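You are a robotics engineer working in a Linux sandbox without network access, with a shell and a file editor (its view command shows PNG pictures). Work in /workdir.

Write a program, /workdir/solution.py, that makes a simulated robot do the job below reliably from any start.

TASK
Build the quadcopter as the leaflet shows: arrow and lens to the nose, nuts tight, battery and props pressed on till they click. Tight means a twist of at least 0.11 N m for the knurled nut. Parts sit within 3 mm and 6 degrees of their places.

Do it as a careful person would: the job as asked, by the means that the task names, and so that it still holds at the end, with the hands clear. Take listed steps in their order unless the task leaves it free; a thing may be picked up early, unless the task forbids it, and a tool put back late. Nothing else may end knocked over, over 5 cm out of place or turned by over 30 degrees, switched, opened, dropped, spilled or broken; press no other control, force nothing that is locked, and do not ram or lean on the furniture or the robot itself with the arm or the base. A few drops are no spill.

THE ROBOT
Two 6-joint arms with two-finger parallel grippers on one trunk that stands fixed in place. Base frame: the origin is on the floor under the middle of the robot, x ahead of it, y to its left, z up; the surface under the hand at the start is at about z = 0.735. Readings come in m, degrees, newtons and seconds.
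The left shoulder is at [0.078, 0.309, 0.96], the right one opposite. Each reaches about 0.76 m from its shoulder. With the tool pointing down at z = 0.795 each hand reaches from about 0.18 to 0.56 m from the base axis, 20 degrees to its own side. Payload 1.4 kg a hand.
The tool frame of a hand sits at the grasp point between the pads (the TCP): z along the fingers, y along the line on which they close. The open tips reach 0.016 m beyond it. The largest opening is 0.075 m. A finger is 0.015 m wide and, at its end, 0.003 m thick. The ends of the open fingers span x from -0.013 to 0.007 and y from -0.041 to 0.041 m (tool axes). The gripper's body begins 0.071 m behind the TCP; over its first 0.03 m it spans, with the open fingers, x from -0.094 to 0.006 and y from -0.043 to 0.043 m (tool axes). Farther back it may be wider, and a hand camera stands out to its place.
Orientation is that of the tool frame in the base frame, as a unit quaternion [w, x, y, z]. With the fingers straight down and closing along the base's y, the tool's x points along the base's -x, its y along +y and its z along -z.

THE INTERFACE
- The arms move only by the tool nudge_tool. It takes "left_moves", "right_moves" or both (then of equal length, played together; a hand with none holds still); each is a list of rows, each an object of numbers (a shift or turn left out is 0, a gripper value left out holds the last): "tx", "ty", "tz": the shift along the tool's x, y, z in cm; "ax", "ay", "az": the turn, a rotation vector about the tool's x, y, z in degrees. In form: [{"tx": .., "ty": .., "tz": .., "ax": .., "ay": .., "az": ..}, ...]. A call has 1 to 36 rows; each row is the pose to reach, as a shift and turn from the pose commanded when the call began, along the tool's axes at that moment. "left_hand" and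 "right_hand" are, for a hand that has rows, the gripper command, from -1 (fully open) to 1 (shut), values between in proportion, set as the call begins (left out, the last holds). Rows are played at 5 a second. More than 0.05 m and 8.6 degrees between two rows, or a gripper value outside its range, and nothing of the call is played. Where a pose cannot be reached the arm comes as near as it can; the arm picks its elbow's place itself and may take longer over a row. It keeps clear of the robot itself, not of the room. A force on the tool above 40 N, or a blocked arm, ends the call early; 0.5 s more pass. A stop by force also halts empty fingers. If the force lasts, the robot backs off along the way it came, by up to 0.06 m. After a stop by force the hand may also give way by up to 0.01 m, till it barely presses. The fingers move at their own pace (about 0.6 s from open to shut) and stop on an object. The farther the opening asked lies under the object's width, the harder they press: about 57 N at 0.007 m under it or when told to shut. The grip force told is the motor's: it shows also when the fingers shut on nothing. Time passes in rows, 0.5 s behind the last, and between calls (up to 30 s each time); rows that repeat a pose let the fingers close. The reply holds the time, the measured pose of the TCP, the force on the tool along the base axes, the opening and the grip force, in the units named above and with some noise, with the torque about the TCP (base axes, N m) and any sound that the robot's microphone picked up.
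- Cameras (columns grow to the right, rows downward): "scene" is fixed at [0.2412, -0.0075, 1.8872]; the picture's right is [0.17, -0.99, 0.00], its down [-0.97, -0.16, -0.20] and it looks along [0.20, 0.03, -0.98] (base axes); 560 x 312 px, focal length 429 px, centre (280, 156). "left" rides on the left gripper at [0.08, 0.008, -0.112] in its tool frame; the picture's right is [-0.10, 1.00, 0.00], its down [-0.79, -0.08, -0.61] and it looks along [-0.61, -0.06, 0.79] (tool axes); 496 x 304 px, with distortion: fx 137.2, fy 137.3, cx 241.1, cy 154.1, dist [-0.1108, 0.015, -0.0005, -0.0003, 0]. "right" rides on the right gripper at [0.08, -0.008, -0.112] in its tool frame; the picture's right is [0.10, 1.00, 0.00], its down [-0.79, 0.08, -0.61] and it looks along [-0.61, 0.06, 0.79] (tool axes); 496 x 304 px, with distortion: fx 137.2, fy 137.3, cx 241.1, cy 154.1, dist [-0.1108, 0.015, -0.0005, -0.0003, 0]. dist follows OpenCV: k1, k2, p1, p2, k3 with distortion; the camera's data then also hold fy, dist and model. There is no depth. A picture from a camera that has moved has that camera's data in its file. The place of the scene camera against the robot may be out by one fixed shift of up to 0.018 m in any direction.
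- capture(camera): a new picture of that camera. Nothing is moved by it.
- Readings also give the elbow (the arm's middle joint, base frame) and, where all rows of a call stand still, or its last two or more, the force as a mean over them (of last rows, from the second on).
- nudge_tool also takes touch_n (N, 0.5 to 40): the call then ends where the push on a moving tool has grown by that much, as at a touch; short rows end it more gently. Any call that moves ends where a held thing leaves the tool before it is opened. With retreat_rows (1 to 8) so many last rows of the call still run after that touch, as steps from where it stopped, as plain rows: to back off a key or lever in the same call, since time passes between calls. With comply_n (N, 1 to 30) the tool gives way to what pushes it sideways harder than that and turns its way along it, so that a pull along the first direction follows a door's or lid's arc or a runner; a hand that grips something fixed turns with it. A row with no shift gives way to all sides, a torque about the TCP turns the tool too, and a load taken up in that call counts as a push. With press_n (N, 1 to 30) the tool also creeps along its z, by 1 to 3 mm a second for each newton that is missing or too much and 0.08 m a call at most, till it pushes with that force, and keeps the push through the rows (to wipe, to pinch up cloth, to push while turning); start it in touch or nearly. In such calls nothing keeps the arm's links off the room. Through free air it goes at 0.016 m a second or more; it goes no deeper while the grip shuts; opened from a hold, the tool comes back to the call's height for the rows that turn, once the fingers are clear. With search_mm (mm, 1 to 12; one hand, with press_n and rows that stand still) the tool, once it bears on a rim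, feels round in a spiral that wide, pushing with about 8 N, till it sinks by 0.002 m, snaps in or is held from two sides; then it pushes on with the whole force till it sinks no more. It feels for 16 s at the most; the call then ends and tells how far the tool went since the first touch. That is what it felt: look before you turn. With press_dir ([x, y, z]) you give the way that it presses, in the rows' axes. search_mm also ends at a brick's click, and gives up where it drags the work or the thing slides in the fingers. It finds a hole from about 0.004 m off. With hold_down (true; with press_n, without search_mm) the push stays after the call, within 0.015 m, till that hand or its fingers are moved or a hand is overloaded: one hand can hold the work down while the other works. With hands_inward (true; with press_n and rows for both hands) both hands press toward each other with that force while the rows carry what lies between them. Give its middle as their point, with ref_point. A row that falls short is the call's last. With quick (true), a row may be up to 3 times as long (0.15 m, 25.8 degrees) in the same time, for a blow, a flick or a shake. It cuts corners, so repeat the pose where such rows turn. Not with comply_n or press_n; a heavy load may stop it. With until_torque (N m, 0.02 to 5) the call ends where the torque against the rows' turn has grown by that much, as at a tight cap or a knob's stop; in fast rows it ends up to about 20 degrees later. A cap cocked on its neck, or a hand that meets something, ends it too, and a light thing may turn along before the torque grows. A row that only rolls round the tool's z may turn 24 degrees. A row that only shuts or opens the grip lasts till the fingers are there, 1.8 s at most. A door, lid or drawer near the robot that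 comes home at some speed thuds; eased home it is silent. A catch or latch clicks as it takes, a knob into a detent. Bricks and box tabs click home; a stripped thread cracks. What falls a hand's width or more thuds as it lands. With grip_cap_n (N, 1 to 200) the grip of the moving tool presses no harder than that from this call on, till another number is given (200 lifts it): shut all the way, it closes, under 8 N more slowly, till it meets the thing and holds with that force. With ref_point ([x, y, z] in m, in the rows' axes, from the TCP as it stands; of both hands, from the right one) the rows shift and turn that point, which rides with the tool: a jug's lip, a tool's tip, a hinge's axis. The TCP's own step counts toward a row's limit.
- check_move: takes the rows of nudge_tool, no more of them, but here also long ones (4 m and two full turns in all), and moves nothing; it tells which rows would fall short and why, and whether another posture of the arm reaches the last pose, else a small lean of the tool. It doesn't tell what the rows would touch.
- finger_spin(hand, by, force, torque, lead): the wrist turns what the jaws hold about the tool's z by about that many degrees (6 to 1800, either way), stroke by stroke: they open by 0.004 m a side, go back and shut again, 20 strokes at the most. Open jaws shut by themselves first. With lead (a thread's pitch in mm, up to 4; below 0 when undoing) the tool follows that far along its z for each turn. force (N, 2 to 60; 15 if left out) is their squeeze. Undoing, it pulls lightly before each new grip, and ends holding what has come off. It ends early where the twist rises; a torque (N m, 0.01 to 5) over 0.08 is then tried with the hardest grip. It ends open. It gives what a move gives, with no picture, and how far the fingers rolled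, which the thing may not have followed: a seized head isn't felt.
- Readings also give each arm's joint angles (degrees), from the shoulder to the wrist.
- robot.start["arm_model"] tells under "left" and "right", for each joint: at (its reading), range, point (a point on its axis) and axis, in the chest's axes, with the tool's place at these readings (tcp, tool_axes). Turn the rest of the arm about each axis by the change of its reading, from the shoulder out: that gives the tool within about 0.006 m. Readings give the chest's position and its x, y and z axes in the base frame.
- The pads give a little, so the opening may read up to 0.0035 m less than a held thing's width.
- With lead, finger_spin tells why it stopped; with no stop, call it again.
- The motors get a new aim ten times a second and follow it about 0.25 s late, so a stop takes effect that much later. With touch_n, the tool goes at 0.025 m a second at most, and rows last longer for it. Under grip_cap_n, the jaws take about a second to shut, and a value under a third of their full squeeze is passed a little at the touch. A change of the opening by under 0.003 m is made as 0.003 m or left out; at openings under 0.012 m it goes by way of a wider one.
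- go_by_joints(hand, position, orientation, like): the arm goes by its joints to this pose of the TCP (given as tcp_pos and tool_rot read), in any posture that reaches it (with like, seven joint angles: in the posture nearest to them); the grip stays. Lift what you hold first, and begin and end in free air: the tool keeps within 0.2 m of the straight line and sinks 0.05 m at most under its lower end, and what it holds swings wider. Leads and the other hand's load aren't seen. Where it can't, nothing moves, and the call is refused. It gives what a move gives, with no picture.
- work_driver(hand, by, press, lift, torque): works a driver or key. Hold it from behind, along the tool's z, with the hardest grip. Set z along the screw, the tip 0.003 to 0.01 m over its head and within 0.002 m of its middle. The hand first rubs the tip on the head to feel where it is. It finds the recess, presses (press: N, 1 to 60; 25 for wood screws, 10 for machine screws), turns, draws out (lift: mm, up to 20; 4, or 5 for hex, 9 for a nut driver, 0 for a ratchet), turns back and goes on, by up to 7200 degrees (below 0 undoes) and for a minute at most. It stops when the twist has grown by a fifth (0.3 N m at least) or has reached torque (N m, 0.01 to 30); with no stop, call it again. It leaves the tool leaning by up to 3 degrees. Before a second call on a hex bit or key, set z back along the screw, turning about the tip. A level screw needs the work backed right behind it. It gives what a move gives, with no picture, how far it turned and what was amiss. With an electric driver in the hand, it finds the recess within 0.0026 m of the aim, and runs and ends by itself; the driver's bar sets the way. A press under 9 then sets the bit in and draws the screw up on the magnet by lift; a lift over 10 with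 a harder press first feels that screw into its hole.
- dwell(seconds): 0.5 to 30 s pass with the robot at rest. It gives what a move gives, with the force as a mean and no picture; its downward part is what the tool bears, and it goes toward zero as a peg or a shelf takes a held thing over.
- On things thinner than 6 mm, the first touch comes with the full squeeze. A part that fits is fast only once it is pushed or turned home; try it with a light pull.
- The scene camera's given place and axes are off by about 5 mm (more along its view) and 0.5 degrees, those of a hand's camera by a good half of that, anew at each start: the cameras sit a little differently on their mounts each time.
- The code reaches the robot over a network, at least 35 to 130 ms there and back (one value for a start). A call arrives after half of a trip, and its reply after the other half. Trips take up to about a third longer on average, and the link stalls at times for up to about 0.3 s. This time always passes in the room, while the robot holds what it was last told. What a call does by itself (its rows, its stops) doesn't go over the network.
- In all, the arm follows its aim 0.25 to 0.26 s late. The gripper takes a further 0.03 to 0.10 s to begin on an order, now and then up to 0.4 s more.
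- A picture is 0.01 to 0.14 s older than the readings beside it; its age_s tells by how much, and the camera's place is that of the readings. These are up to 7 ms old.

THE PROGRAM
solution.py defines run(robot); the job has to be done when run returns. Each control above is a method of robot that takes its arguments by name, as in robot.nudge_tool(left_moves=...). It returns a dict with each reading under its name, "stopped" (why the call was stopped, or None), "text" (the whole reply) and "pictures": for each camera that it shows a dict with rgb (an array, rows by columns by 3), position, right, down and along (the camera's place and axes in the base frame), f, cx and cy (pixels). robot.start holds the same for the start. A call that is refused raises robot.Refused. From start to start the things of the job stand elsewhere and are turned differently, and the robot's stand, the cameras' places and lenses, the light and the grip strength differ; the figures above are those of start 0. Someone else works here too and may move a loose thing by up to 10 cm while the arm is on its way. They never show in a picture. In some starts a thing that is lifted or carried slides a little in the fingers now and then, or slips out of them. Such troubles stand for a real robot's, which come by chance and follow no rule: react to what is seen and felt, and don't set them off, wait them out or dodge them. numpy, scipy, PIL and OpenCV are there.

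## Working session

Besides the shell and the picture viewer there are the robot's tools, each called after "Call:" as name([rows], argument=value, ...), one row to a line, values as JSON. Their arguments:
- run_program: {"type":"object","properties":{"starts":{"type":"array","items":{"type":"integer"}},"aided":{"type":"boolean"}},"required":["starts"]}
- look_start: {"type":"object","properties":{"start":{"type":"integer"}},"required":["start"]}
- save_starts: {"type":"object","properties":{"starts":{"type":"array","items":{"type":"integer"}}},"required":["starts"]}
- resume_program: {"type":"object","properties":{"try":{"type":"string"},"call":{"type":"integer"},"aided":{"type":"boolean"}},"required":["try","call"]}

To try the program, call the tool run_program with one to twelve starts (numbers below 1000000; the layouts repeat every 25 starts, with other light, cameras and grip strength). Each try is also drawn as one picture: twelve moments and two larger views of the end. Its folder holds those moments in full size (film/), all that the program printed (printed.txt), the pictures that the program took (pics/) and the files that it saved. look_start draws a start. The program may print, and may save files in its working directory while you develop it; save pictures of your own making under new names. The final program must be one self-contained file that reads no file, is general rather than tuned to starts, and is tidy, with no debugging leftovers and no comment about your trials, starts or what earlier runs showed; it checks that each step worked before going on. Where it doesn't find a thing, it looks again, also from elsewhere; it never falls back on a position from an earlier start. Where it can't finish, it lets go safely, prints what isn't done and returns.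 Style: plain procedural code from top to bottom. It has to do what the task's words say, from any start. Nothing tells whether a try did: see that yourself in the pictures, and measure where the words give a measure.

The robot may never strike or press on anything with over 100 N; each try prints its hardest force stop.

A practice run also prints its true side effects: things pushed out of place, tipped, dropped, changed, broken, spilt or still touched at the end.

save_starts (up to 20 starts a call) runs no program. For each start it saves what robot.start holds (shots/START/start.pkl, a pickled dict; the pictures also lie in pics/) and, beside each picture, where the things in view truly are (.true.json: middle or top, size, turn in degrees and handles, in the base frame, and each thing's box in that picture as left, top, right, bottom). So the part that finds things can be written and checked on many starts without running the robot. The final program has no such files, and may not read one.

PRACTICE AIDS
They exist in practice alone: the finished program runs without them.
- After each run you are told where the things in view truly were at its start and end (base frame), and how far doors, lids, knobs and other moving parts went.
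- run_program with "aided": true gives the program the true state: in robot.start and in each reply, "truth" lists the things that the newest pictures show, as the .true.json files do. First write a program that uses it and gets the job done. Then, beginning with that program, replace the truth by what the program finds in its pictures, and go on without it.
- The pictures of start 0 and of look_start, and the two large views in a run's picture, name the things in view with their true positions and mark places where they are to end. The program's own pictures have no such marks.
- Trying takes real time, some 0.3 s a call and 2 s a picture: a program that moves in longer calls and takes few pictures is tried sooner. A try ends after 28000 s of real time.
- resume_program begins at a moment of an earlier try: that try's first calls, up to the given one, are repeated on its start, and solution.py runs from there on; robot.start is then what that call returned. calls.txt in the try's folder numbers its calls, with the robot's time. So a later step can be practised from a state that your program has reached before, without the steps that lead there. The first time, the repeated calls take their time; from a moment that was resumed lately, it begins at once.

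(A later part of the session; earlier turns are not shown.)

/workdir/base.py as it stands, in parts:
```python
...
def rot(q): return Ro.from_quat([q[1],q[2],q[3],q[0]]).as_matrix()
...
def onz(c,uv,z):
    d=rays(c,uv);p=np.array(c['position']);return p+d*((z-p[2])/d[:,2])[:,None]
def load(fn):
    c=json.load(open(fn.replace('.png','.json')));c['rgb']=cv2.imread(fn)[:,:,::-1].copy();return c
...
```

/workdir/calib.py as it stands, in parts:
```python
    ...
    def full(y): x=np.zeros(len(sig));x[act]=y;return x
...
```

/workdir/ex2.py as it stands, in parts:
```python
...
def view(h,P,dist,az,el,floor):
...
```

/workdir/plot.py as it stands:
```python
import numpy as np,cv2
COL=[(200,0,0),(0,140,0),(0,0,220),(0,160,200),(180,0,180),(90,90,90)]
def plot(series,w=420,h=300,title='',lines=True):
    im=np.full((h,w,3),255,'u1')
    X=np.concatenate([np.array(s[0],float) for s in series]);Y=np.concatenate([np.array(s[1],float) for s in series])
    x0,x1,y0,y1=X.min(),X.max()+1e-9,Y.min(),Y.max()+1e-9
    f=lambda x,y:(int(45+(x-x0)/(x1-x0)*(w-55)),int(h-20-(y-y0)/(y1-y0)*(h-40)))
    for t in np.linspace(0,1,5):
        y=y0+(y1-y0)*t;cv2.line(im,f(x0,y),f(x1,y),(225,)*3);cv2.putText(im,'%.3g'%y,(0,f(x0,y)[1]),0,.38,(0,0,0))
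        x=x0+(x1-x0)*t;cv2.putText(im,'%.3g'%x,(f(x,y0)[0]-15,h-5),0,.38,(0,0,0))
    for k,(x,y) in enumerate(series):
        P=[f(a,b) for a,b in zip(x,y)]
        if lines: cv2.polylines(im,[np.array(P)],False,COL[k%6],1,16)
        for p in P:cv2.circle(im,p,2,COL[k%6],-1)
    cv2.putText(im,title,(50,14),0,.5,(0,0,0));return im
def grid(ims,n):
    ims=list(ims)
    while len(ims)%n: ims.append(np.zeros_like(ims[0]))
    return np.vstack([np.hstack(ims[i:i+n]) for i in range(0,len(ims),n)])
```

View /workdir/v/a.png

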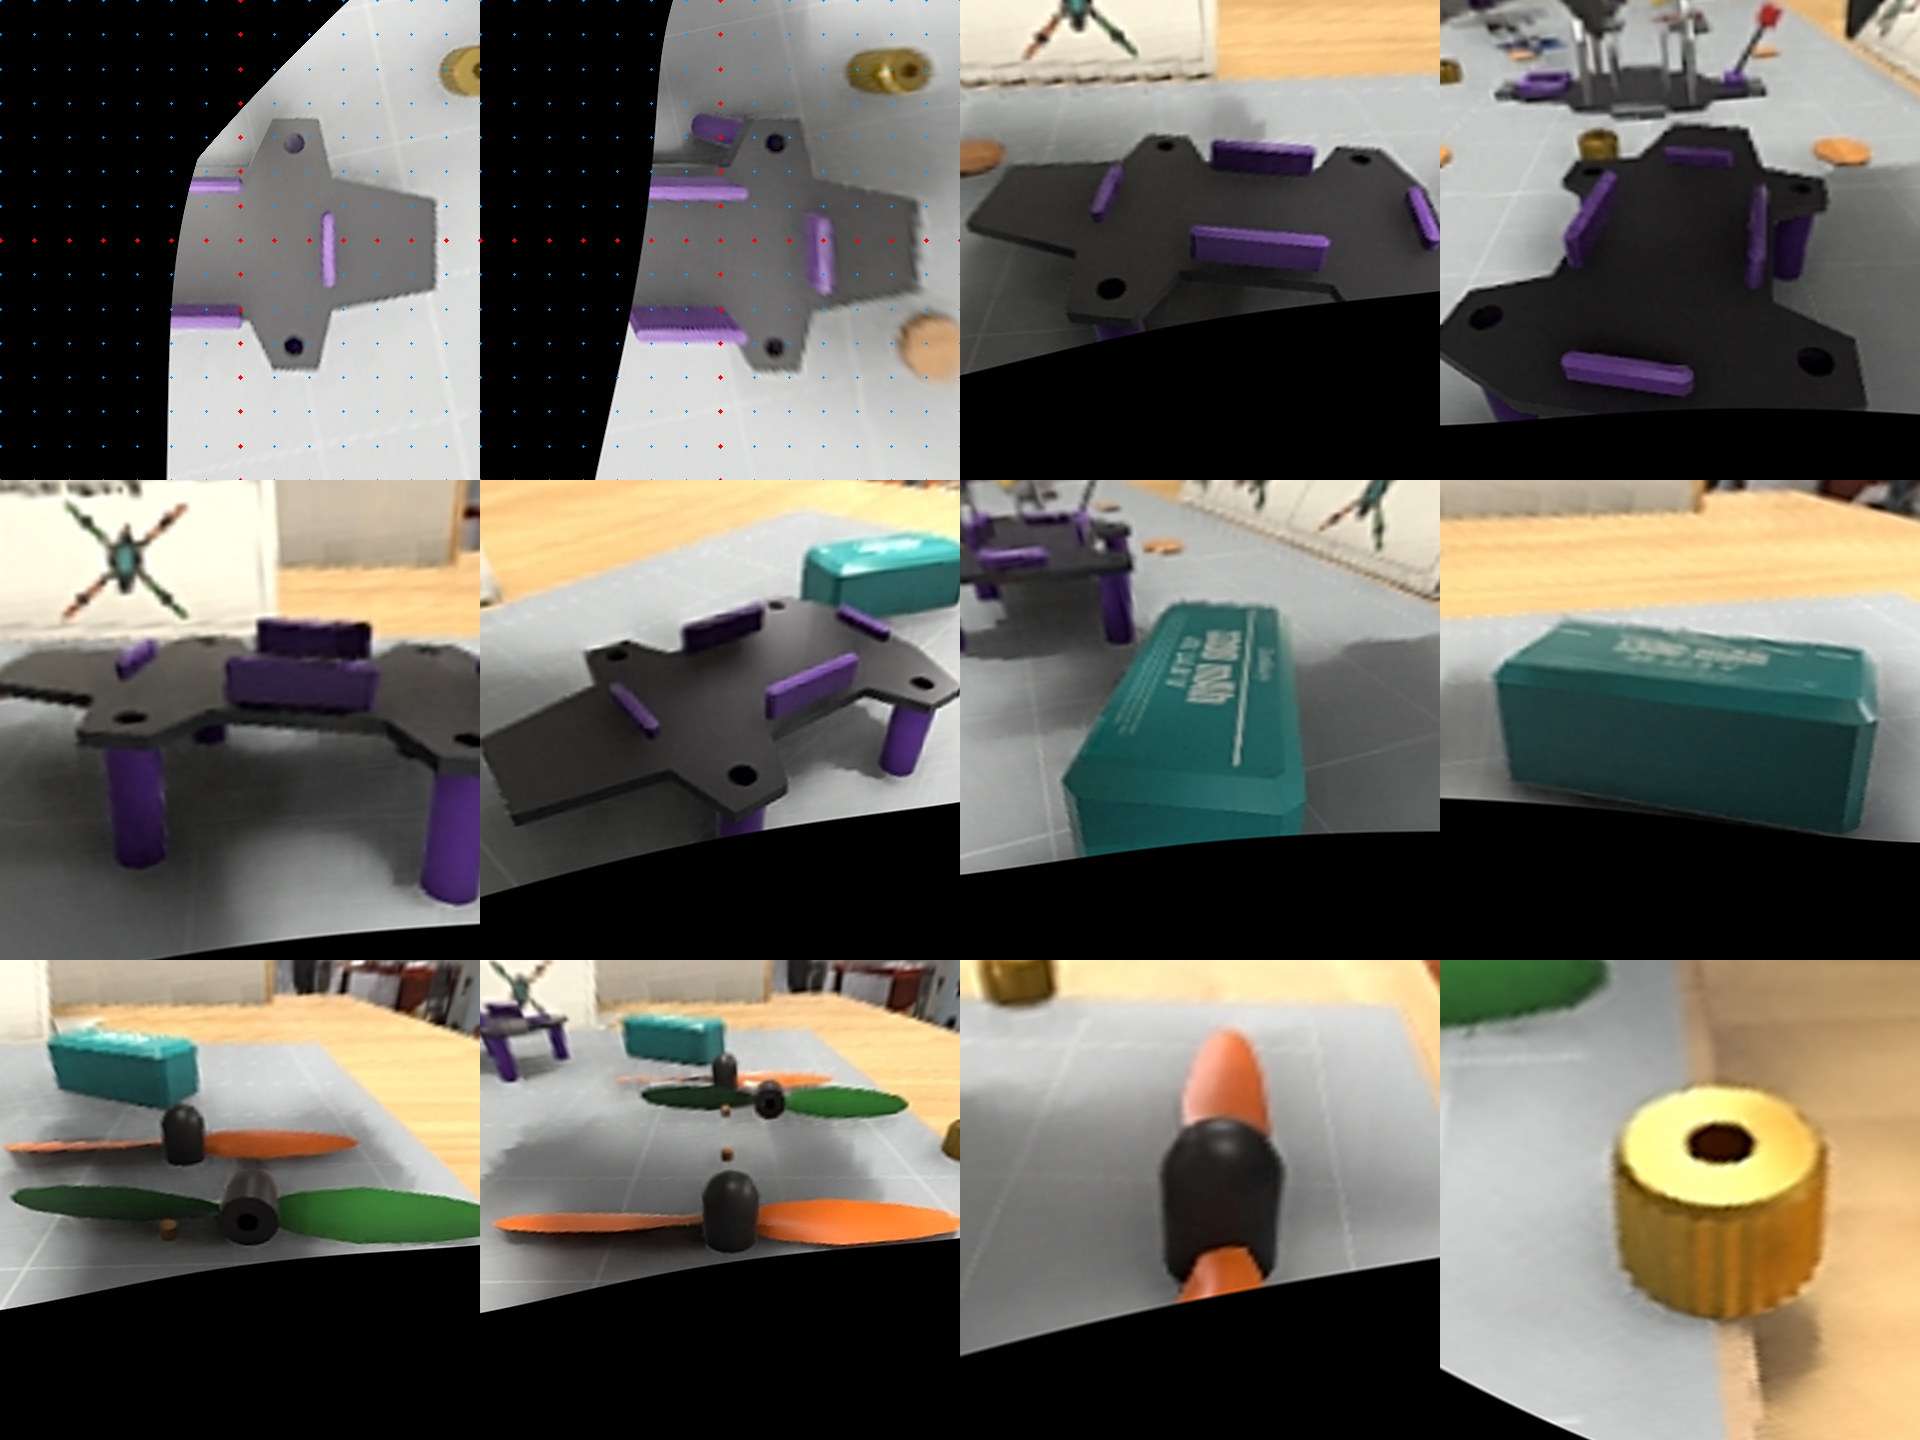

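```bash
mkdir -p /workdir/src; cd /workdir/src; cat > a_math.py <<'E'
import cv2
import numpy as np
from scipy.spatial.transform import Rotation

# ---------------------------------------------------------------- poses

MM = 0.001
UP = np.array([0.0, 0.0, 1.0])


def unit(v):
    v = np.asarray(v, float)
    return v / (np.linalg.norm(v, axis=-1, keepdims=True) + 1e-12)


def turn(axis, degrees):
    """Rotation matrices about a coordinate axis (0, 1 or 2)."""
    a = np.radians(np.asarray(degrees, float))
    R = np.zeros(a.shape + (3, 3))
    i, j = (axis + 1) % 3, (axis + 2) % 3
    R[..., axis, axis] = 1
    R[..., i, i] = R[..., j, j] = np.cos(a)
    R[..., j, i] = np.sin(a)
    R[..., i, j] = -np.sin(a)
    return R


def pose(p=(0, 0, 0), R=np.eye(3)):
    p, R = np.asarray(p, float), np.asarray(R, float)
    T = np.zeros(np.broadcast_shapes(p.shape[:-1], R.shape[:-2]) + (4, 4))
    T[..., :3, :3], T[..., :3, 3], T[..., 3, 3] = R, p, 1
    return T


def inverse(T):
    R = np.swapaxes(T[..., :3, :3], -1, -2)
    return pose(-(R @ T[..., :3, 3:])[..., 0], R)


def carry(T, points):
    """Points (n, 3) moved by one pose or by a stack of poses."""
    return points @ np.swapaxes(T[..., :3, :3], -1, -2) + T[..., None, :3, 3]


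def shifted(T, step):
    return pose(T[..., :3, 3] + step, T[..., :3, :3])


def nudged(T, twist):
    """T shifted and turned about its own origin, both in the outer axes."""
    return pose(T[:3, 3] + twist[:3], Rotation.from_rotvec(twist[3:]).as_matrix() @ T[:3, :3])


def twist_between(A, B):
    return np.r_[B[:3, 3] - A[:3, 3], Rotation.from_matrix(B[:3, :3] @ A[:3, :3].T).as_rotvec()]


def gap_between(A, B):
    """Distance in mm and angle in degrees."""
    twist = twist_between(A, B)
    return np.linalg.norm(twist[:3]) / MM, np.degrees(np.linalg.norm(twist[3:]))


def heading(v):
    return np.degrees(np.arctan2(v[..., 1], v[..., 0]))


def lean(T):
    return np.degrees(np.arccos(np.clip(T[..., 2, 2], -1, 1)))


E
cat > b_solid.py <<'E'
# ---------------------------------------------------------------- shapes made of convex solids

COLOURS = {
    'mat': (1, 1, 1), 'wood': (1.15, .9, .6), 'dark': (.33, .33, .33), 'grey': (.55, .55, .55),
    'silver': (.95, .95, .95), 'white': (1.15, 1.15, 1.15), 'purple': (.55, .3, .8), 'red': (1, .2, .18),
    'blue': (.2, .45, .95), 'yellow': (1, .75, .15), 'brass': (.85, .63, .2), 'teal': (.13, .6, .6),
    'green': (.2, .55, .17), 'orange': (1.2, .6, .25), 'cork': (1.15, .8, .5), 'hand': (.3, .3, .3),
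    'none': (1, 1, 1)}
COLOUR_ID = {name: i for i, name in enumerate(COLOURS)}
PALETTE = np.array(list(COLOURS.values()), float)


def loft(colour, low, z0, high, z1, at=np.eye(4)):
    """A convex solid between two outlines (mm, anticlockwise)."""
    low, high = np.array(low, float), np.array(high, float)
    points = np.r_[np.c_[low, np.full(len(low), z0)], np.c_[high, np.full(len(high), z1)]]
    return colour, carry(at, points) * MM


def slab(colour, outline, z0, z1, at=np.eye(4)):
    return loft(colour, outline, z0, outline, z1, at)


def oblong(x0, x1, y0, y1):
    return [(x0, y0), (x1, y0), (x1, y1), (x0, y1)]


def mirrored(half):
    """An outline from its half at positive y, given with x rising."""
    return [(x, -y) for x, y in half] + [(x, y) for x, y in half[::-1]]


def ring(x, y, r, n=16):
    a = np.arange(n) * 2 * np.pi / n
    r = r / np.cos(np.pi / n) ** (2 / 3)
    return np.c_[x + r * np.cos(a), y + r * np.sin(a)]


def rod(colour, x, y, r, z0, z1, top=None, at=np.eye(4)):
    n = 16 if r > 3 else 8
    return loft(colour, ring(x, y, r, n), z0, ring(x, y, top or r, n), z1, at)


def make_shape(solids):
    """Corner points, face planes and edges of a list of solids."""
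    planes = np.zeros((len(solids), 18, 4))
    planes[..., 3] = -1
    edges, count = [], 0
    for s, (_, v) in enumerate(solids):
        n = len(v) // 2
        for f, face in enumerate([[i, (i + 1) % n, n + (i + 1) % n, n + i] for i in range(n)]
                                 + [list(range(n)), list(range(n, 2 * n))]):
            centre = v[face].mean(0)
            normal = unit(np.cross(v[face] - centre, np.roll(v[face], -1, 0) - centre).sum(0) * 1e6)
            normal *= np.sign(normal @ (centre - v.mean(0)))
            planes[s, f] = np.r_[normal, -normal @ centre]
        for i in range(n):
            j = (i + 1) % n
            edges += [(count + a, count + b, s, f, g) for a, b, f, g in
                      ((i, j, i, n), (n + i, n + j, i, n + 1), (j, n + j, i, j))]
        count += 2 * n
    points = np.concatenate([v for _, v in solids])
    centres = np.array([v.mean(0) for _, v in solids])
    middle = (points.min(0) + points.max(0)) / 2
    return {'points': points, 'planes': planes, 'edges': np.array(edges), 'centres': centres,
            'radii': np.array([np.linalg.norm(v - v.mean(0), axis=1).max() for _, v in solids]),
            'colour': np.array([COLOUR_ID[c] for c, _ in solids]),
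            'middle': middle, 'radius': np.linalg.norm(points - middle, axis=1).max()}


def cast(scene, origin, rays):
    """For unit rays: distance to the first solid met, its thing's number in the scene, its number and colour."""
    depth = np.full(len(rays), 9.0)
    thing, solid = np.full(len(rays), -1), np.full(len(rays), -1)
    colour = np.full(len(rays), COLOUR_ID['none'])
    for k, (shape, T) in enumerate(scene):
        o, d = (origin - T[:3, 3]) @ T[:3, :3], rays @ T[:3, :3]
        to = shape['middle'] - o
        near = np.nonzero(to @ to - np.maximum(d @ to, 0) ** 2 < shape['radius'] ** 2)[0]
        to = shape['centres'] - o
        i, s = np.nonzero((to * to).sum(1) - np.maximum(d[near] @ to.T, 0) ** 2 < shape['radii'] ** 2)
        if not len(i):
            continue
        i, planes = near[i], shape['planes']
        height = (planes[..., :3] @ o + planes[..., 3])[s]
        slope = np.einsum('nfk,nk->nf', planes[s, :, :3], d[i]) + 1e-12
        t = -height / slope
        enter, leave = np.where(slope < 0, t, 0).max(1), np.where(slope > 0, t, 9).min(1)
        hit = np.nonzero((enter < leave) & (enter > 0) & (enter < depth[i]))[0]
        hit = hit[np.argsort(-enter[hit])]
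        i, s = i[hit], s[hit]
        depth[i], thing[i], solid[i], colour[i] = enter[hit], k, s, shape['colour'][s]
    return depth, thing, solid, colour


E
cat > d_cam.py <<'E'
# ---------------------------------------------------------------- pictures

def make_view(picture):
    axes = np.array([picture['right'], picture['down'], picture['along']], float).T
    return {'T': pose(picture['position'], Rotation.from_matrix(axes).as_matrix()),
            'f': np.array([picture['f'], picture.get('fy', picture['f'])]),
            'c': np.array([picture['cx'], picture['cy']]),
            'dist': np.array(picture.get('dist', [0] * 5), float),
            'image': np.asarray(picture['rgb'], np.float32) / 180}


def project(view, points):
    """Pixel places of points; those behind the camera land far outside."""
    X = (points - view['T'][:3, 3]) @ view['T'][:3, :3]
    z = np.maximum(X[..., 2], 0.2 * np.hypot(X[..., 0], X[..., 1]) + 1e-9)
    x, y = X[..., 0] / z, X[..., 1] / z
    k1, k2, p1, p2, k3 = view['dist']
    r = x * x + y * y
    g = 1 + r * (k1 + r * (k2 + r * k3))
    return np.stack([x * g + 2 * p1 * x * y + p2 * (r + 2 * x * x),
                     y * g + p1 * (r + 2 * y * y) + 2 * p2 * x * y], -1) * view['f'] + view['c']


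def rays_through(view, pixels):
    K = np.array([[view['f'][0], 0, view['c'][0]], [0, view['f'][1], view['c'][1]], [0, 0, 1]])
    flat = cv2.undistortPointsIter(np.asarray(pixels, float).reshape(-1, 1, 2), K, view['dist'], None, None,
                                   (cv2.TERM_CRITERIA_COUNT, 25, 0))[:, 0]
    return unit(np.c_[flat, np.ones(len(flat))]) @ view['T'][:3, :3].T


def in_picture(view, pixels, border=2):
    rows, columns = view['image'].shape[:2]
    return ((pixels >= border) & (pixels <= np.array([columns, rows]) - 1 - border)).all(-1)


def sample(image, pixels):
    """Values of an image at pixel places of shape (n, m, 2)."""
    pixels = pixels.astype(np.float32)
    return cv2.remap(image, pixels[..., 0], pixels[..., 1], cv2.INTER_LINEAR, borderMode=cv2.BORDER_REPLICATE)


def pixel_slopes(view, points, normals):
    """How far the pictured points move along the normals for each metre along x, y and z."""
    steps = project(view, points[:, None] + np.r_[np.zeros((1, 3)), np.eye(3) * 1e-5])
    return np.einsum('nkp,np->nk', steps[:, 1:] - steps[:, :1], normals) / 1e-5


def outline_samples(view, scene, wanted):
    """Points on the visible outlines of the wanted things, with the colours on both sides."""
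    eye, found = view['T'][:3, 3], []
    for k in wanted:
        shape, T = scene[k]
        a, b, s, f, g = shape['edges'].T
        o = (eye - T[:3, 3]) @ T[:3, :3]
        facing = shape['planes'][..., :3] @ o + shape['planes'][..., 3] > 0
        edge = np.nonzero(facing[s, f] != facing[s, g])[0]
        A, B = shape['points'][a[edge]], shape['points'][b[edge]]
        length = np.linalg.norm(B - A, axis=1)
        closest = A + (B - A) * np.clip(((o - A) * (B - A)).sum(1) / (length ** 2 + 1e-12), 0, 1)[:, None]
        count = np.ceil(length / np.linalg.norm(closest - o, axis=1) * view['f'][0] / 2).clip(1, 250).astype(int)
        i = np.repeat(np.arange(len(edge)), count)
        t = (np.arange(len(i)) - np.repeat(np.cumsum(count) - count, count) + 0.5) / count[i]
        local, step = A[i] + (B - A)[i] * t[:, None], (B - A)[i] / count[i, None]
        found.append(np.c_[np.full(len(i), k), s[edge][i], edge[i], t, local, carry(T, local), step @ T[:3, :3].T])
    found = np.concatenate(found)
    found = found[in_picture(view, project(view, found[:, 7:10]), 3)]
    if not len(found):
        return None
    thing, solid, world = found[:, 0].astype(int), found[:, 1].astype(int), found[:, 7:10]
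    pixel = project(view, world)
    along = (project(view, world + found[:, 10:] * 0.01) - pixel) * 100
    normal = unit(along)[:, ::-1] * [-1, 1]
    rays = rays_through(view, np.r_[pixel + 0.15 * normal, pixel - 0.15 * normal])
    depth, met, met_solid, colour = (v.reshape(2, -1) for v in cast(scene, eye, rays))
    own = (met == thing) & (met_solid == solid)
    inner, n = own[1].astype(int), np.arange(len(thing))
    normal *= (2 * inner - 1)[:, None]
    inside, outside = colour[inner, n], colour[1 - inner, n]
    keep = (own[0] != own[1]) & (inside != outside)
    for c in ('hand', 'none'):
        keep &= (outside != COLOUR_ID[c]) & (inside != COLOUR_ID['none'])
    samples = {'thing': thing, 'solid': solid, 'edge': found[:, 2].astype(int), 't': found[:, 3],
               'local': found[:, 4:7], 'world': world, 'pixel': pixel, 'normal': normal, 'inside': inside,
               'outside': outside, 'weight': np.minimum(np.linalg.norm(along, axis=1) / 2, 1)}
    return {key: value[keep] for key, value in samples.items()} if keep.any() else None


def find_edges(view, samples, reach):
    """The three best edges across each outline sample: their offsets in pixels and their merits."""
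    offsets = np.arange(-reach - 2, reach + 2.1, 0.5)
    normal = samples['normal']
    line = samples['pixel'][:, None] + normal[:, None] * offsets[:, None]
    side = normal[:, None, ::-1] * [-0.8, 0.8]
    profile = sum(sample(view['image'], line + k * side) for k in (-1, 0, 1)) / 3
    a, b = PALETTE[samples['inside']], PALETTE[samples['outside']]
    contrast = b - a
    contrast -= 0.6 * contrast.mean(1, keepdims=True)
    unsure = np.isin(samples['inside'], COLOUR_ID['silver']) | np.isin(samples['outside'], COLOUR_ID['silver'])
    unsure &= np.ptp(contrast, axis=1) < 0.05
    level = np.einsum('nmk,nk->nm', profile, unit(contrast))
    slope = (level[:, 4:] - level[:, :-4]) / 2 + level[:, 3:-1] - level[:, 1:-3]
    slope[unsure] = abs(slope[unsure])
    before, middle, after = slope[:, 1:-3], slope[:, 2:-2], slope[:, 3:-1]
    fine = np.clip((before - after) / np.minimum(before - 2 * middle + after, -1e-6), -1, 1) / 4
    merit = middle ** 2 / (middle ** 2 + 0.2 ** 2) * ((middle >= before) & (middle > after) & (middle > 0.05))
    merit *= in_picture(view, line[:, 4:-4], 2)
    best = np.argsort(-merit, axis=1)[:, :3]
    return np.take_along_axis(offsets[4:-4] + fine, best, 1), np.take_along_axis(merit, best, 1)


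E
cd ..; cat > dims.py <<'E'
DIM=dict(pt=3,pw=37,r1x=44,r1y=18,r2x=68,r2y=11,f1x=45,f1y=19,f2x=73,f2y=15,f3x=78,f3y=10,tabh=3,tab0=37.5,tab1=47.5,tabl=15,tabe=12,tabr0=68.5,tabr1=78,tabf0=78.5,tabf1=88,
 st=29.7,str=2.3,sth=51,po=15.25,por=1.5,poh=31,crx=62,cro=14.5,cri=10.8,crh=9,anx=60,anl=6,anw=7,anh=10,ana=30,anm=36,anc=48,ancr=5,ck=95.5,ckr=13.5,ckh=3,fx=20,mx=195,my=450,
 fo1x=-20,fo2x=60,foy=200,fow=22,foh=6,
 aw=8,at=5,a0=29,a00=26,aw0=5,a1=71,a2=85,aw2=14.3,am=93,amr=14,amz0=7,amz=22,ash=31,asr=2.5,
 cw=23,ce=5.6,cx=35.5,ct=3,chr=2.7,cir=1.9,ccr=3.7,
 bw=22,bz0=3,bz1=4.7,gr=3.4,gh=8,bc=11,bch=6.8,rw=20.5,rcx0=4,rcx1=14,rcw=5.5,rch=6.3,ar0=-16,ar1=-7,ar2=1,arw=7.5,ars=3,
 nw=10,nh=23,nc=1.5,nlr=6,nlz=15,nl=21,
 dz0=26,dz1=29,dlr=4.3,dw=22,d1=17,d2=23,dy=36,d3=36,d4=40,dy4=19,d5=71,dy5=13,d6=43,dy6=14,dcl=15,dc0=16.5,dc1=19.5,dch=38,ds0=37,ds1=40,dsw=11,dsh=33,
 tl=36,tw=16,th=28,tc=3,ur=8.4,uh=12,uc=1,
 hr=6.8,hh=14,ht=20,blz=4.5,blx=35,bll=28.5,blw=7.5,blp=20)
def solids(d):
    g=type('D',(),d);S={}
    quarters=[pose(R=turn(2,a)) for a in (0,90,180,270)]
    S['mat']=[slab('mat',oblong(-g.mx-g.fx,g.mx-g.fx,-g.my,g.my),-1,0),slab('wood',oblong(-g.mx-g.fx,g.mx-g.fx,-g.my,g.my),-12,-1)]
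    S['mat']+=[rod('cork',g.ck,g.ck,g.ckr,0,g.ckh,at=Q) for Q in quarters]
    S['mat']+=[slab('dark',oblong(x-g.fx-g.fow,x-g.fx+g.fow,g.foy-g.fow,g.foy+g.fow),0,g.foh) for x in (g.fo1x,g.fo2x)]
    S['table']=[slab('wood',oblong(-260,400,-600,600),-30,-12)]
    mast=pose((g.anx,0,g.anh),turn(1,g.ana))
    S['frame']=[slab('dark',mirrored([(-g.f1x,g.f1y),(-g.pw,g.pw),(g.pw,g.pw),(g.r1x,g.r1y)]),0,g.pt),
      slab('dark',mirrored([(g.r1x-.01,g.r1y),(g.r2x,g.r2y)]),0,g.pt),
      slab('dark',mirrored([(-g.f3x,g.f3y),(-g.f2x,g.f2y),(-g.f1x+.01,g.f1y)]),0,g.pt),
      slab('grey',oblong(-g.tabl,g.tabl,g.tab0,g.tab1),0,g.tabh),slab('grey',oblong(-g.tabl,g.tabl,-g.tab1,-g.tab0),0,g.tabh),
      slab('grey',oblong(g.tabr0,g.tabr1,-g.tabe,g.tabe),0,g.tabh),slab('grey',oblong(-g.tabf1,-g.tabf0,-g.tabe,g.tabe),0,g.tabh),
      slab('purple',oblong(g.anx-g.anl,g.anx+g.anl,-g.anw,g.anw),g.pt,g.anh),rod('dark',0,0,1.5,0,g.anm,at=mast),rod('red',0,0,g.ancr,g.anm,g.anc,at=mast)]
    for Q in quarters:
        S['frame']+=[slab('purple',oblong(g.cri,g.cro,-g.cro,g.cro),g.pt,g.crh,pose((-g.crx,0,0))@Q),rod('silver',g.st,g.st,g.str,g.pt,g.sth,at=Q),rod('silver',g.po,g.po,g.por,g.pt,g.poh,at=Q)]
    S['arm']=[slab('dark',mirrored([(-g.a0,g.aw0),(-g.a00,g.aw),(g.a1,g.aw)]),0,g.at),slab('dark',mirrored([(g.a1-.01,g.aw),(g.a2,g.aw2),(g.am,g.aw2)]),0,g.at),
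      rod('dark',g.am,0,g.aw2,0,g.amz0),rod('purple',g.am,0,g.amr,g.amz0,g.amz),rod('silver',g.am,0,g.asr,g.amz,g.ash)]
    S['clamp']=[slab('silver',oblong(-g.cw,g.cw,-g.cw,g.cw),0,g.ct),rod('dark',0,0,g.ccr,g.ct,g.ct+.05)]
    for Q in quarters:
        e=g.ce*2**.5
        S['clamp']+=[slab('silver',[(g.cw-e,g.cw-.01),(g.cw-.01,g.cw-e),(g.cx,g.cx-e),(g.cx,g.cx),(g.cx-e,g.cx)],0,g.ct,Q),rod('dark',g.st,g.st,g.chr,g.ct,g.ct+.05,at=Q),rod('dark',g.po,g.po,g.cir,g.ct,g.ct+.05,at=Q)]
    grommets=[rod('white',g.po,g.po,g.gr,z0,z1,at=Q) for Q in quarters for z0,z1 in ((0,g.bz0),(g.bz1,g.gh))]
    S['blue']=[slab('blue',oblong(-g.bw,g.bw,-g.bw,g.bw),g.bz0,g.bz1),slab('dark',oblong(-g.bc,g.bc,-g.bc,g.bc),g.bz1,g.bch)]+grommets
    S['red']=[slab('red',oblong(-g.rw,g.rw,-g.rw,g.rw),g.bz0,g.bz1),slab('dark',oblong(g.rcx0,g.rcx1,-g.rcw,g.rcw),g.bz1,g.rch),
      slab('white',mirrored([(g.ar0,.05),(g.ar1,g.arw)]),g.bz1,g.bz1+.1),slab('white',oblong(g.ar1-.01,g.ar2,-g.ars,g.ars),g.bz1,g.bz1+.1)]+grommets
    def bevel(col,x,y,h,c):
        o=mirrored([(-x,y-c),(-x+c,y),(x-c,y),(x,y-c)]);i=mirrored([(-x+c,y-c-.01),(-x+c+.01,y-c),(x-c-.01,y-c),(x-c,y-c-.01)])
        return [loft(col,i,0,o,c),slab(col,o,c,h-c),loft(col,o,h-c,i,h)]
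    S['camera']=bevel('yellow',g.nw,g.nw,g.nh,g.nc)+[rod('dark',0,0,g.nlr,g.nw,g.nl,at=pose((0,0,g.nlz),turn(1,-90)))]
    S['battery']=bevel('teal',g.tl,g.tw,g.th,g.tc)
    S['nut']=[rod('brass',0,0,g.ur,0,g.uh-g.uc),rod('brass',0,0,g.ur,g.uh-g.uc,g.uh,g.ur-g.uc),rod('dark',0,0,2.6,g.uh,g.uh+.05)]
    S['deck']=[slab('dark',oblong(-g.d1-.01,g.d1+.01,-g.dw,g.dw),g.dz0,g.dz1),slab('dark',mirrored([(-g.d4,g.dy4),(-g.d3,g.dy),(-g.d2,g.dy),(-g.d1,g.dw)]),g.dz0,g.dz1),
      slab('dark',mirrored([(g.d1,g.dw),(g.d2,g.dy),(g.d3,g.dy),(g.d6,g.dy6)]),g.dz0,g.dz1),slab('dark',mirrored([(-g.d5,g.dy5),(-g.d4+.01,g.dy4)]),g.dz0,g.dz1)]
    S['deck']+=[rod('purple',g.st,g.st,g.dlr,0,g.dz0,at=Q) for Q in quarters]
    for Q in quarters[::2]:
        S['deck']+=[slab('purple',oblong(-g.dcl,g.dcl,g.dc0,g.dc1),g.dz1,g.dch,Q),slab('purple',oblong(g.ds0,g.ds1,-g.dsw,g.dsw),g.dz1,g.dsh,Q)]
    for col,sg in (('green',1),('orange',-1)):
        S[col]=[rod('dark',0,0,g.hr,0,g.hh),rod('dark',0,0,g.hr,g.hh,g.hh+(g.ht-g.hh)*.6,g.hr*.82),rod('dark',0,0,g.hr*.82,g.hh+(g.ht-g.hh)*.6,g.ht,g.hr*.3)]
        S[col]+=[slab(col,ring(0,0,1)*[g.bll,g.blw],-.6,.6,Q@pose((g.blx,0,g.blz),turn(0,sg*g.blp))) for Q in quarters[::2]]
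    return S
E
cat > dev.py <<'E'
import pickle,json,time,sys,os
for f in ['a_math','b_solid','d_cam']: exec(open('/workdir/src/%s.py'%f).read())
exec(open('/workdir/dims.py').read())
if os.path.exists('/workdir/dim.json'): DIM.update(json.load(open('/workdir/dim.json')))
from plot import grid,plot
np.set_printoptions(precision=3,suppress=True,linewidth=200)
def show(fn,im): cv2.imwrite(fn,np.ascontiguousarray(im[:,:,::-1]))
def zoom(view,P,size,n=480,pts=(),g=.6):
    P=np.array(P,float);C=view['T'][:3,3];a=unit(P-C);r=unit(np.cross(a,[1e-3,0,1]));d=np.cross(a,r);s=size/n
    u,v=np.meshgrid(np.arange(n)-n/2,np.arange(n)-n/2)
    uv=project(view,P+u[...,None]*r*s+v[...,None]*d*s).astype('f4')
    im=(255*np.clip(cv2.remap(view['image'],uv[...,0],uv[...,1],cv2.INTER_CUBIC)*180/255,0,1)**g).astype('u1')
    for px,col in pts:
        if not len(px): continue
        R=rays_through(view,px);R=R[R@a>.1];X=R*(np.linalg.norm(P-C)/(R@a))[:,None]
        for x,y in zip(X@r/s+n/2,X@d/s+n/2):
            if 0<x<n and 0<y<n: cv2.circle(im,(int(x*8),int(y*8)),8,col,-1,16,3)
    return im
E
cat > ba.py <<'E'
from dev import *
def shapes(d): return {k:make_shape(v) for k,v in solids(d).items()}
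HAND=make_shape([slab('hand',oblong(-94,12,-50,50),-150,-60)]+[loft('hand',oblong(-50,10,*sorted((s*36,s*68))),-60,oblong(-3,4,*sorted((s*36,s*42))),19) for s in (1,-1)])
def ba(views,things,free=(),rounds=((6,3),(4,1.5),(2,.7),(2,.5)),sig0=1.5,verbose=True):
    """things: name -> dict(kind,T,T0,sig(6)) ; views have T0,sig,tool(T cam->tool)"""
    names=list(things);d0=dict(DIM);nv=len(views);N=6*nv+6*len(names)+len(free)
    def TT(n): return things[things[n]['parent']]['T'] if 'parent' in things[n] else things[n]['T']
    for reach,sc in rounds:
        SH=shapes(DIM);base={k:v['points'] for k,v in SH.items()};dV={}
        for p in free:
            S2=solids({**DIM,p:DIM[p]+.01});dV[p]={k:(np.concatenate([v for _,v in S2[k]])-base[k])/.01 for k in S2}
        M=[]
        for v in views:
            scene=[(SH[things[n]['kind']],TT(n)) for n in names]+[(HAND,v['T']@v['tool'])]
            want=[i for i,n in enumerate(names) if n!='table' and (n=='mat' or np.linalg.norm(TT(n)[:3,3]-v['T'][:3,3])<v.get('far',.3))]
            s=outline_samples(v,scene,want);s['off'],s['merit']=find_edges(v,s,reach);s['dP']=np.zeros((len(s['t']),3,len(free)))
            for k in want:
                m=s['thing']==k;kind=things[names[k]]['kind'];e=SH[kind]['edges'][s['edge'][m]];t=s['t'][m,None]
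                for j,p in enumerate(free): s['dP'][m,:,j]=dV[p][kind][e[:,0]]*(1-t)+dV[p][kind][e[:,1]]*t
            M.append(s);v['s']=s
        dd=np.zeros(len(free))
        for s_ in np.geomspace(reach/2,sc,6):
            H=np.zeros((N,N));b=np.zeros(N);Ts=np.array([TT(n) for n in names]);own=np.array([names.index(things[n].get('parent',n)) for n in names])
            for i,(v,s) in enumerate(zip(views,M)):
                T=Ts[s['thing']];X=np.einsum('nij,nj->ni',T[:,:3,:3],s['local']+s['dP']@dd)+T[:,:3,3]
                G=pixel_slopes(v,X,s['normal']);r=s['off']-((project(v,X)-s['pixel'])*s['normal']).sum(1)[:,None]
                w=s['merit']/(1+(r/s_)**2)**2;k=w.argmax(1);n=np.arange(len(k));r=r[n,k];w=w[n,k]*s['weight'];s['r']=r;s['w']=w;s['q']=s['pixel']+s['normal']*s['off'][n,k][:,None];s['X']=X
                J=np.zeros((len(r),N));J[:,6*i:6*i+6]=-np.c_[G,np.cross(X-v['T'][:3,3],G)]
                J[n[:,None],6*nv+6*own[s['thing']][:,None]+np.arange(6)]=np.c_[G,np.cross(X-T[:,:3,3],G)]
                if free: J[:,-len(free):]=np.einsum('ni,nij,njp->np',G,T[:,:3,:3],s['dP'])
                a=np.nonzero(abs(J).sum(0))[0];J=J[:,a];H[np.ix_(a,a)]+=J.T@(J*w[:,None])/.6**2;b[a]+=J.T@(w*r)/.6**2
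            for i,o in enumerate(views+[things[n] for n in names]):
                I=1/np.array(o['sig'])**2;a=np.arange(6*i,6*i+6);H[a,a]+=I;b[a]+=I*twist_between(o['T'],o['T0'])
            for j,p in enumerate(free):
                a=N-len(free)+j;H[a,a]+=1/sig0**2;b[a]+=(d0[p]-DIM[p]-dd[j])/sig0**2
            x=np.linalg.solve(H,b)
            for i,o in enumerate(views+[things[n] for n in names]): o['T']=nudged(o['T'],x[6*i:6*i+6])
            if free: dd+=x[-len(free):]
        for j,p in enumerate(free): DIM[p]+=dd[j]
        r=np.concatenate([s['r'] for s in M]);w=np.concatenate([s['w'] for s in M])
        if verbose: print('round',reach,len(r),w.sum().round(),np.sqrt((w*r*r).sum()/w.sum()).round(3))
    sd=np.sqrt(np.diag(np.linalg.inv(H)))
    if free: print(' '.join('%s=%.1f(%.1f)'%(p,DIM[p],s) for p,s in zip(free,sd[-len(free):])))
    return sd
def overlay(v,P,size,n=480):
    s=v['s'];return zoom(v,P,size,n,[(project(v,s['X']),(255,0,0)),(s['q'][s['w']>.1*s['weight']],(0,255,0))])
def thing(kind,p,yaw=0,R=None,sig=(2e-3,2e-3,1e-4,1e-3,1e-3,.05),off=(0,0,0)):
    R=turn(2,yaw) if R is None else R
    T=pose(np.array(p)-R@np.array(off)*MM,R);return dict(kind=kind,T=T,T0=T.copy(),sig=sig)
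E
cat > t.py <<'E'
from ba import *
import base
S=pickle.load(open('survey28.pkl','rb'))
views=[]
for e in S[26:]:
    v=make_view(e['true']);v['T0']=v['T'].copy();v['sig']=[1e-3]*3+[.006]*3;h=e['h']
    v['tool']=inverse(make_view(e['pic'])['T'])@pose(e['r'][h+'_tcp_pos'],base.rot(e['r'][h+'_tool_rot']));views.append(v)
Z=.747;loose=[2e-3]*3+[.1]*3
th=dict(mat=thing('mat',[.575,.08,Z],sig=[1e-5]*6),frame=thing('frame',[.575,.08,Z],sig=[3e-4,3e-4,1e-5,1e-4,1e-4,.005]),table=dict(thing('table',[0,0,0]),parent='mat'),
 a1=thing('arm',[.529,.405,Z],90,off=(39,0,0)),a2=thing('arm',[.373,.47,Z],-96,off=(39,0,0)),a3=thing('arm',[.458,.55,Z],-82,off=(39,0,0)),
 clamp=thing('clamp',[.435,.28,.756]),blue=thing('blue',[.485,.19,.749],149,sig=loose),red=thing('red',[.605,.289,.752],118-90,sig=loose),cam=thing('camera',[.591,.459,Z],74+90,off=(-5.5,0,0)),
 deck=thing('deck',[.593,-.105,Z],168+90,off=(-14,0,0)),batt=thing('battery',[.613,-.238,Z],152+90),n1=thing('nut',[.449,-.368,Z]),n2=thing('nut',[.439,-.093,Z]),n3=thing('nut',[.56,-.017,Z]),n4=thing('nut',[.446,.108,Z]),
 o1=thing('orange',[.4,-.275,Z],90),o2=thing('orange',[.538,-.275,Z],90),g1=thing('green',[.497,-.297,.754],R=turn(2,83)@turn(0,90),off=(0,0,10),sig=loose))
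t=time.time();ba(views,th,rounds=((6,3),));print(time.time()-t)
pickle.dump((views,th),open('ba28.pkl','wb'))
L=[(0,'frame',.2),(3,'frame',.2),(11,'a1',.2),(8,'clamp',.1),(14,'red',.07),(15,'blue',.07),(16,'cam',.06),(19,'deck',.15),(25,'batt',.1),(27,'g1',.15),(28,'o1',.15),(30,'n1',.06)]
show('v/a.png',grid([overlay(views[i],th[n]['T'][:3,3]+[0,0,.01],s) for i,n,s in L],4))
E
python3 t.py
```

```text
round 6 29173 12114.0 0.799
1.426206111907959
```

View /workdir/v/a.png

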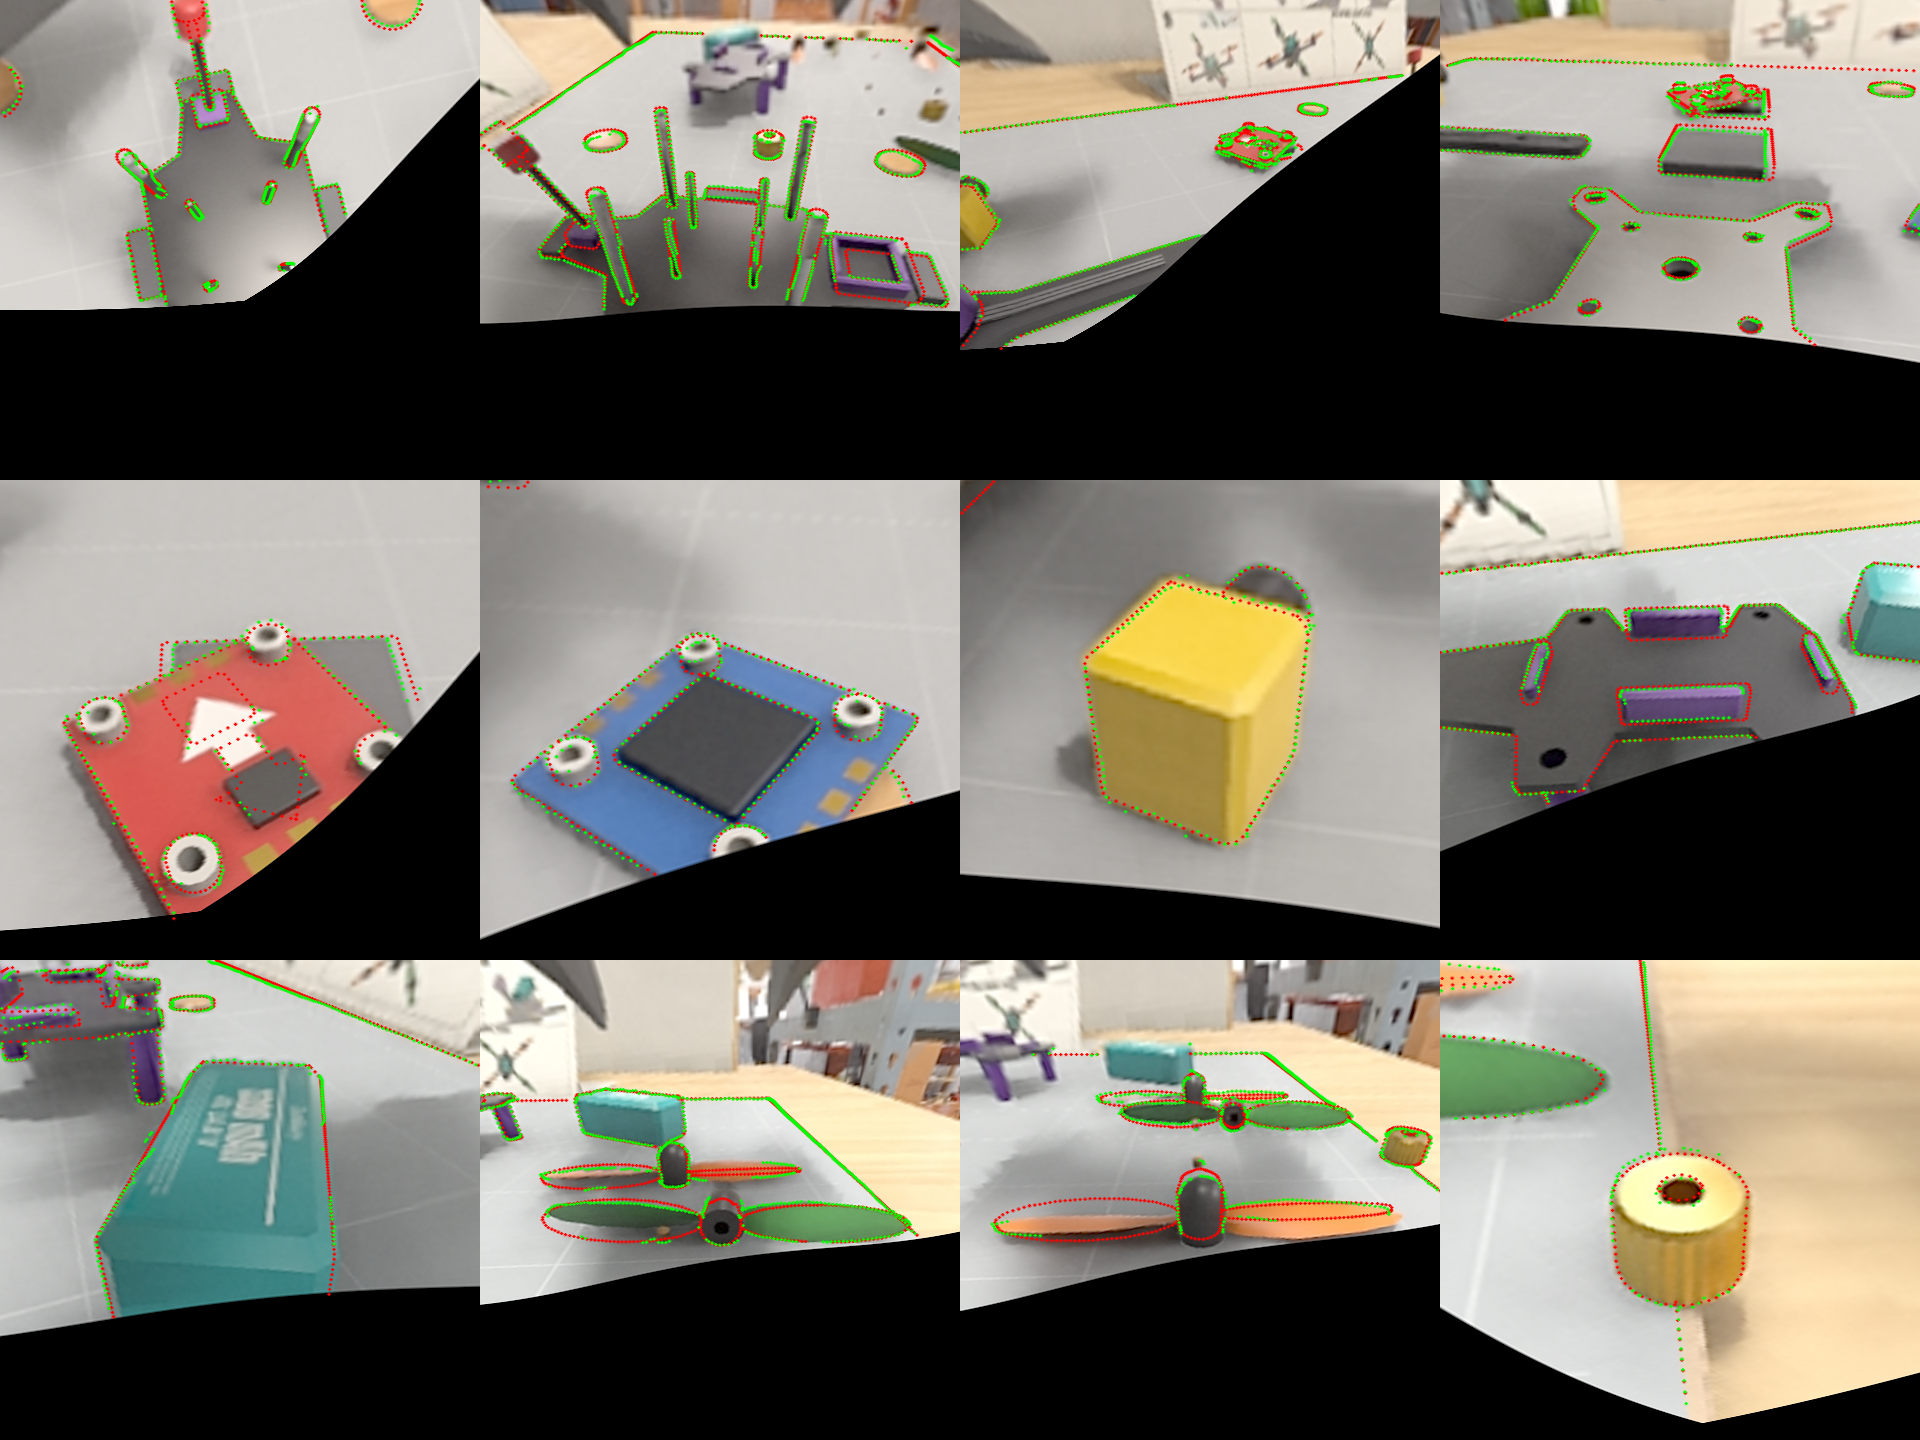

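```bash
cd /workdir; sed -i "s/(('green',1),('orange',-1))/(('green',-1),('orange',1))/; s/fow=22/fow=20/" dims.py; python3 - <<'E'
s=open('t.py').read()
s=s.replace("118-90","118+90").replace("t=time.time();ba(views,th,rounds=((6,3),));print(time.time()-t)","""ba(views,th,rounds=((6,3),(4,1.5)))
free=[k for k in DIM if k not in 'mx my fx bw rw nw nh tl tw th uh gh ht ash ct dch dy cx uc tc nc'.split()]
ba(views,th,free,rounds=((4,2),(3,1),(2,.7),(2,.5),(2,.5)));json.dump(DIM,open('dim_new.json','w'))
for n,t in th.items(): print(n,(twist_between(t['T0'],t['T'])*([1e3]*3+[57.3]*3)).round(1),end='; ')
""")
open('t.py','w').write(s)
E
cp t.py ba28.py; python3 t.py
```

```text
round 6 29031 12487.0 0.753
round 4 28861 10885.0 0.505
round 4 28843 12748.0 0.449
round 3 28451 11406.0 0.299
round 2 28437 10338.0 0.244
round 2 28440 9149.0 0.204
round 2 28471 9158.0 0.204
pt=2.9(0.1) pw=37.0(0.1) r1x=44.0(0.2) r1y=18.1(0.1) r2x=68.1(1.4) r2y=11.6(0.4) f1x=43.9(0.2) f1y=20.3(0.2) f2x=71.3(0.7) f2y=16.8(0.2) f3x=78.3(1.1) f3y=10.3(1.1) tabh=4.6(0.1) tab0=38.0(0.1) tab1=47.7(0.1) tabl=15.0(0.1) tabe=11.8(0.1) tabr0=67.8(0.8) tabr1=77.2(0.1) tabf0=77.5(0.2) tabf1=87.1(0.1) st=29.3(0.0) str=2.4(0.0) sth=49.7(0.1) po=15.4(0.0) por=1.4(0.0) poh=30.7(0.1) crx=59.3(0.1) cro=12.8(0.1) cri=11.7(0.1) crh=9.6(0.2) anx=58.7(0.1) anl=5.6(0.2) anw=6.7(0.1) anh=10.5(0.1) ana=28.1(0.3) anm=32.0(0.2) anc=48.6(0.2) ancr=5.6(0.1) ck=95.5(0.1) ckr=12.4(0.1) ckh=2.9(0.1) fo1x=-25.2(0.1) fo2x=60.4(0.1) foy=201.5(0.1) fow=19.9(0.0) foh=5.5(0.1) aw=8.1(0.0) at=4.7(0.1) a0=29.7(0.6) a00=25.8(0.9) aw0=5.1(0.5) a1=71.1(0.7) a2=86.0(0.7) aw2=13.9(0.2) am=93.2(0.6) amr=13.9(0.1) amz0=9.5(0.1) amz=23.4(0.1) asr=1.2(0.1) cw=23.3(0.1) ce=6.7(0.1) chr=2.6(0.1) cir=1.8(0.0) ccr=3.8(0.1) bz0=2.5(0.1) bz1=4.5(0.1)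 gr=3.6(0.0) bc=10.8(0.1) bch=7.1(0.1) rcx0=5.5(0.1) rcx1=14.4(0.1) rcw=5.5(0.1) rch=6.0(0.1) ar0=-12.6(0.3) ar1=-2.1(0.1) ar2=3.0(0.1) arw=8.2(0.2) ars=3.2(0.1) nlr=6.1(0.1) nlz=15.0(0.1) nl=20.3(0.2) dz0=26.0(0.1) dz1=29.1(0.1) dlr=4.9(0.0) dw=22.0(0.1) d1=16.1(0.1) d2=23.3(0.1) d3=36.3(0.1) d4=40.2(0.2) dy4=19.0(0.1) d5=70.3(0.1) dy5=13.0(0.1) d6=44.2(0.1) dy6=16.0(0.4) dcl=13.8(0.1) dc0=17.3(0.1) dc1=18.9(0.1) ds0=37.6(0.1) ds1=39.3(0.1) dsw=9.7(0.1) dsh=34.0(0.1) ur=8.4(0.0) hr=7.3(0.0) hh=12.5(0.3) blz=4.9(0.1) blx=32.3(0.2) bll=31.0(0.2) blw=6.8(0.0) blp=18.3(0.5)
mat [ 0.  0. -0.  0.  0. -0.]; frame [ 0.2  0.2  0.  -0.  -0.  -0.1]; table [0. 0. 0. 0. 0. 0.]; a1 [-0.4  2.9 -0.  -0.  -0.   0. ]; a2 [-1.6 -0.   0.  -0.  -0.   0.1]; a3 [-1.3  1.4  0.  -0.  -0.   0.5]; clamp [-1.4  1.6 -0.  -0.  -0.  -0.1]; blue [-0.8  0.8 -0.2 -3.9 -1.   0.1]; red [ 0.3  1.4 -0.2 -6.  -3.1 -0.1]; cam [ 0.4  3.5  0.  -0.   0.  -0.6]; deck [ 0.2 -0.5 -0.2 -0.  -0.  -0.2]; batt [ 0.4 -2.1  0.1  0.  -0.   0. ]; n1 [-0.9 -3.   0.   0.   0.  -1.2]; n2 [-1.4 -0.9  0.  -0.  -0.  -0.6]; n3 [ 0.2 -0.5  0.   0.   0.   0.4]; n4 [-1.2  0.3 -0.   0.   0.  -0.2]; o1 [-2.  -2.  -0.  -0.   0.  -0.2]; o2 [-0.2 -2.4 -0.   0.   0.  -0.8]; g1 [-0.2 -2.2  0.4  0.1 -1.1  0.8]; 
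```

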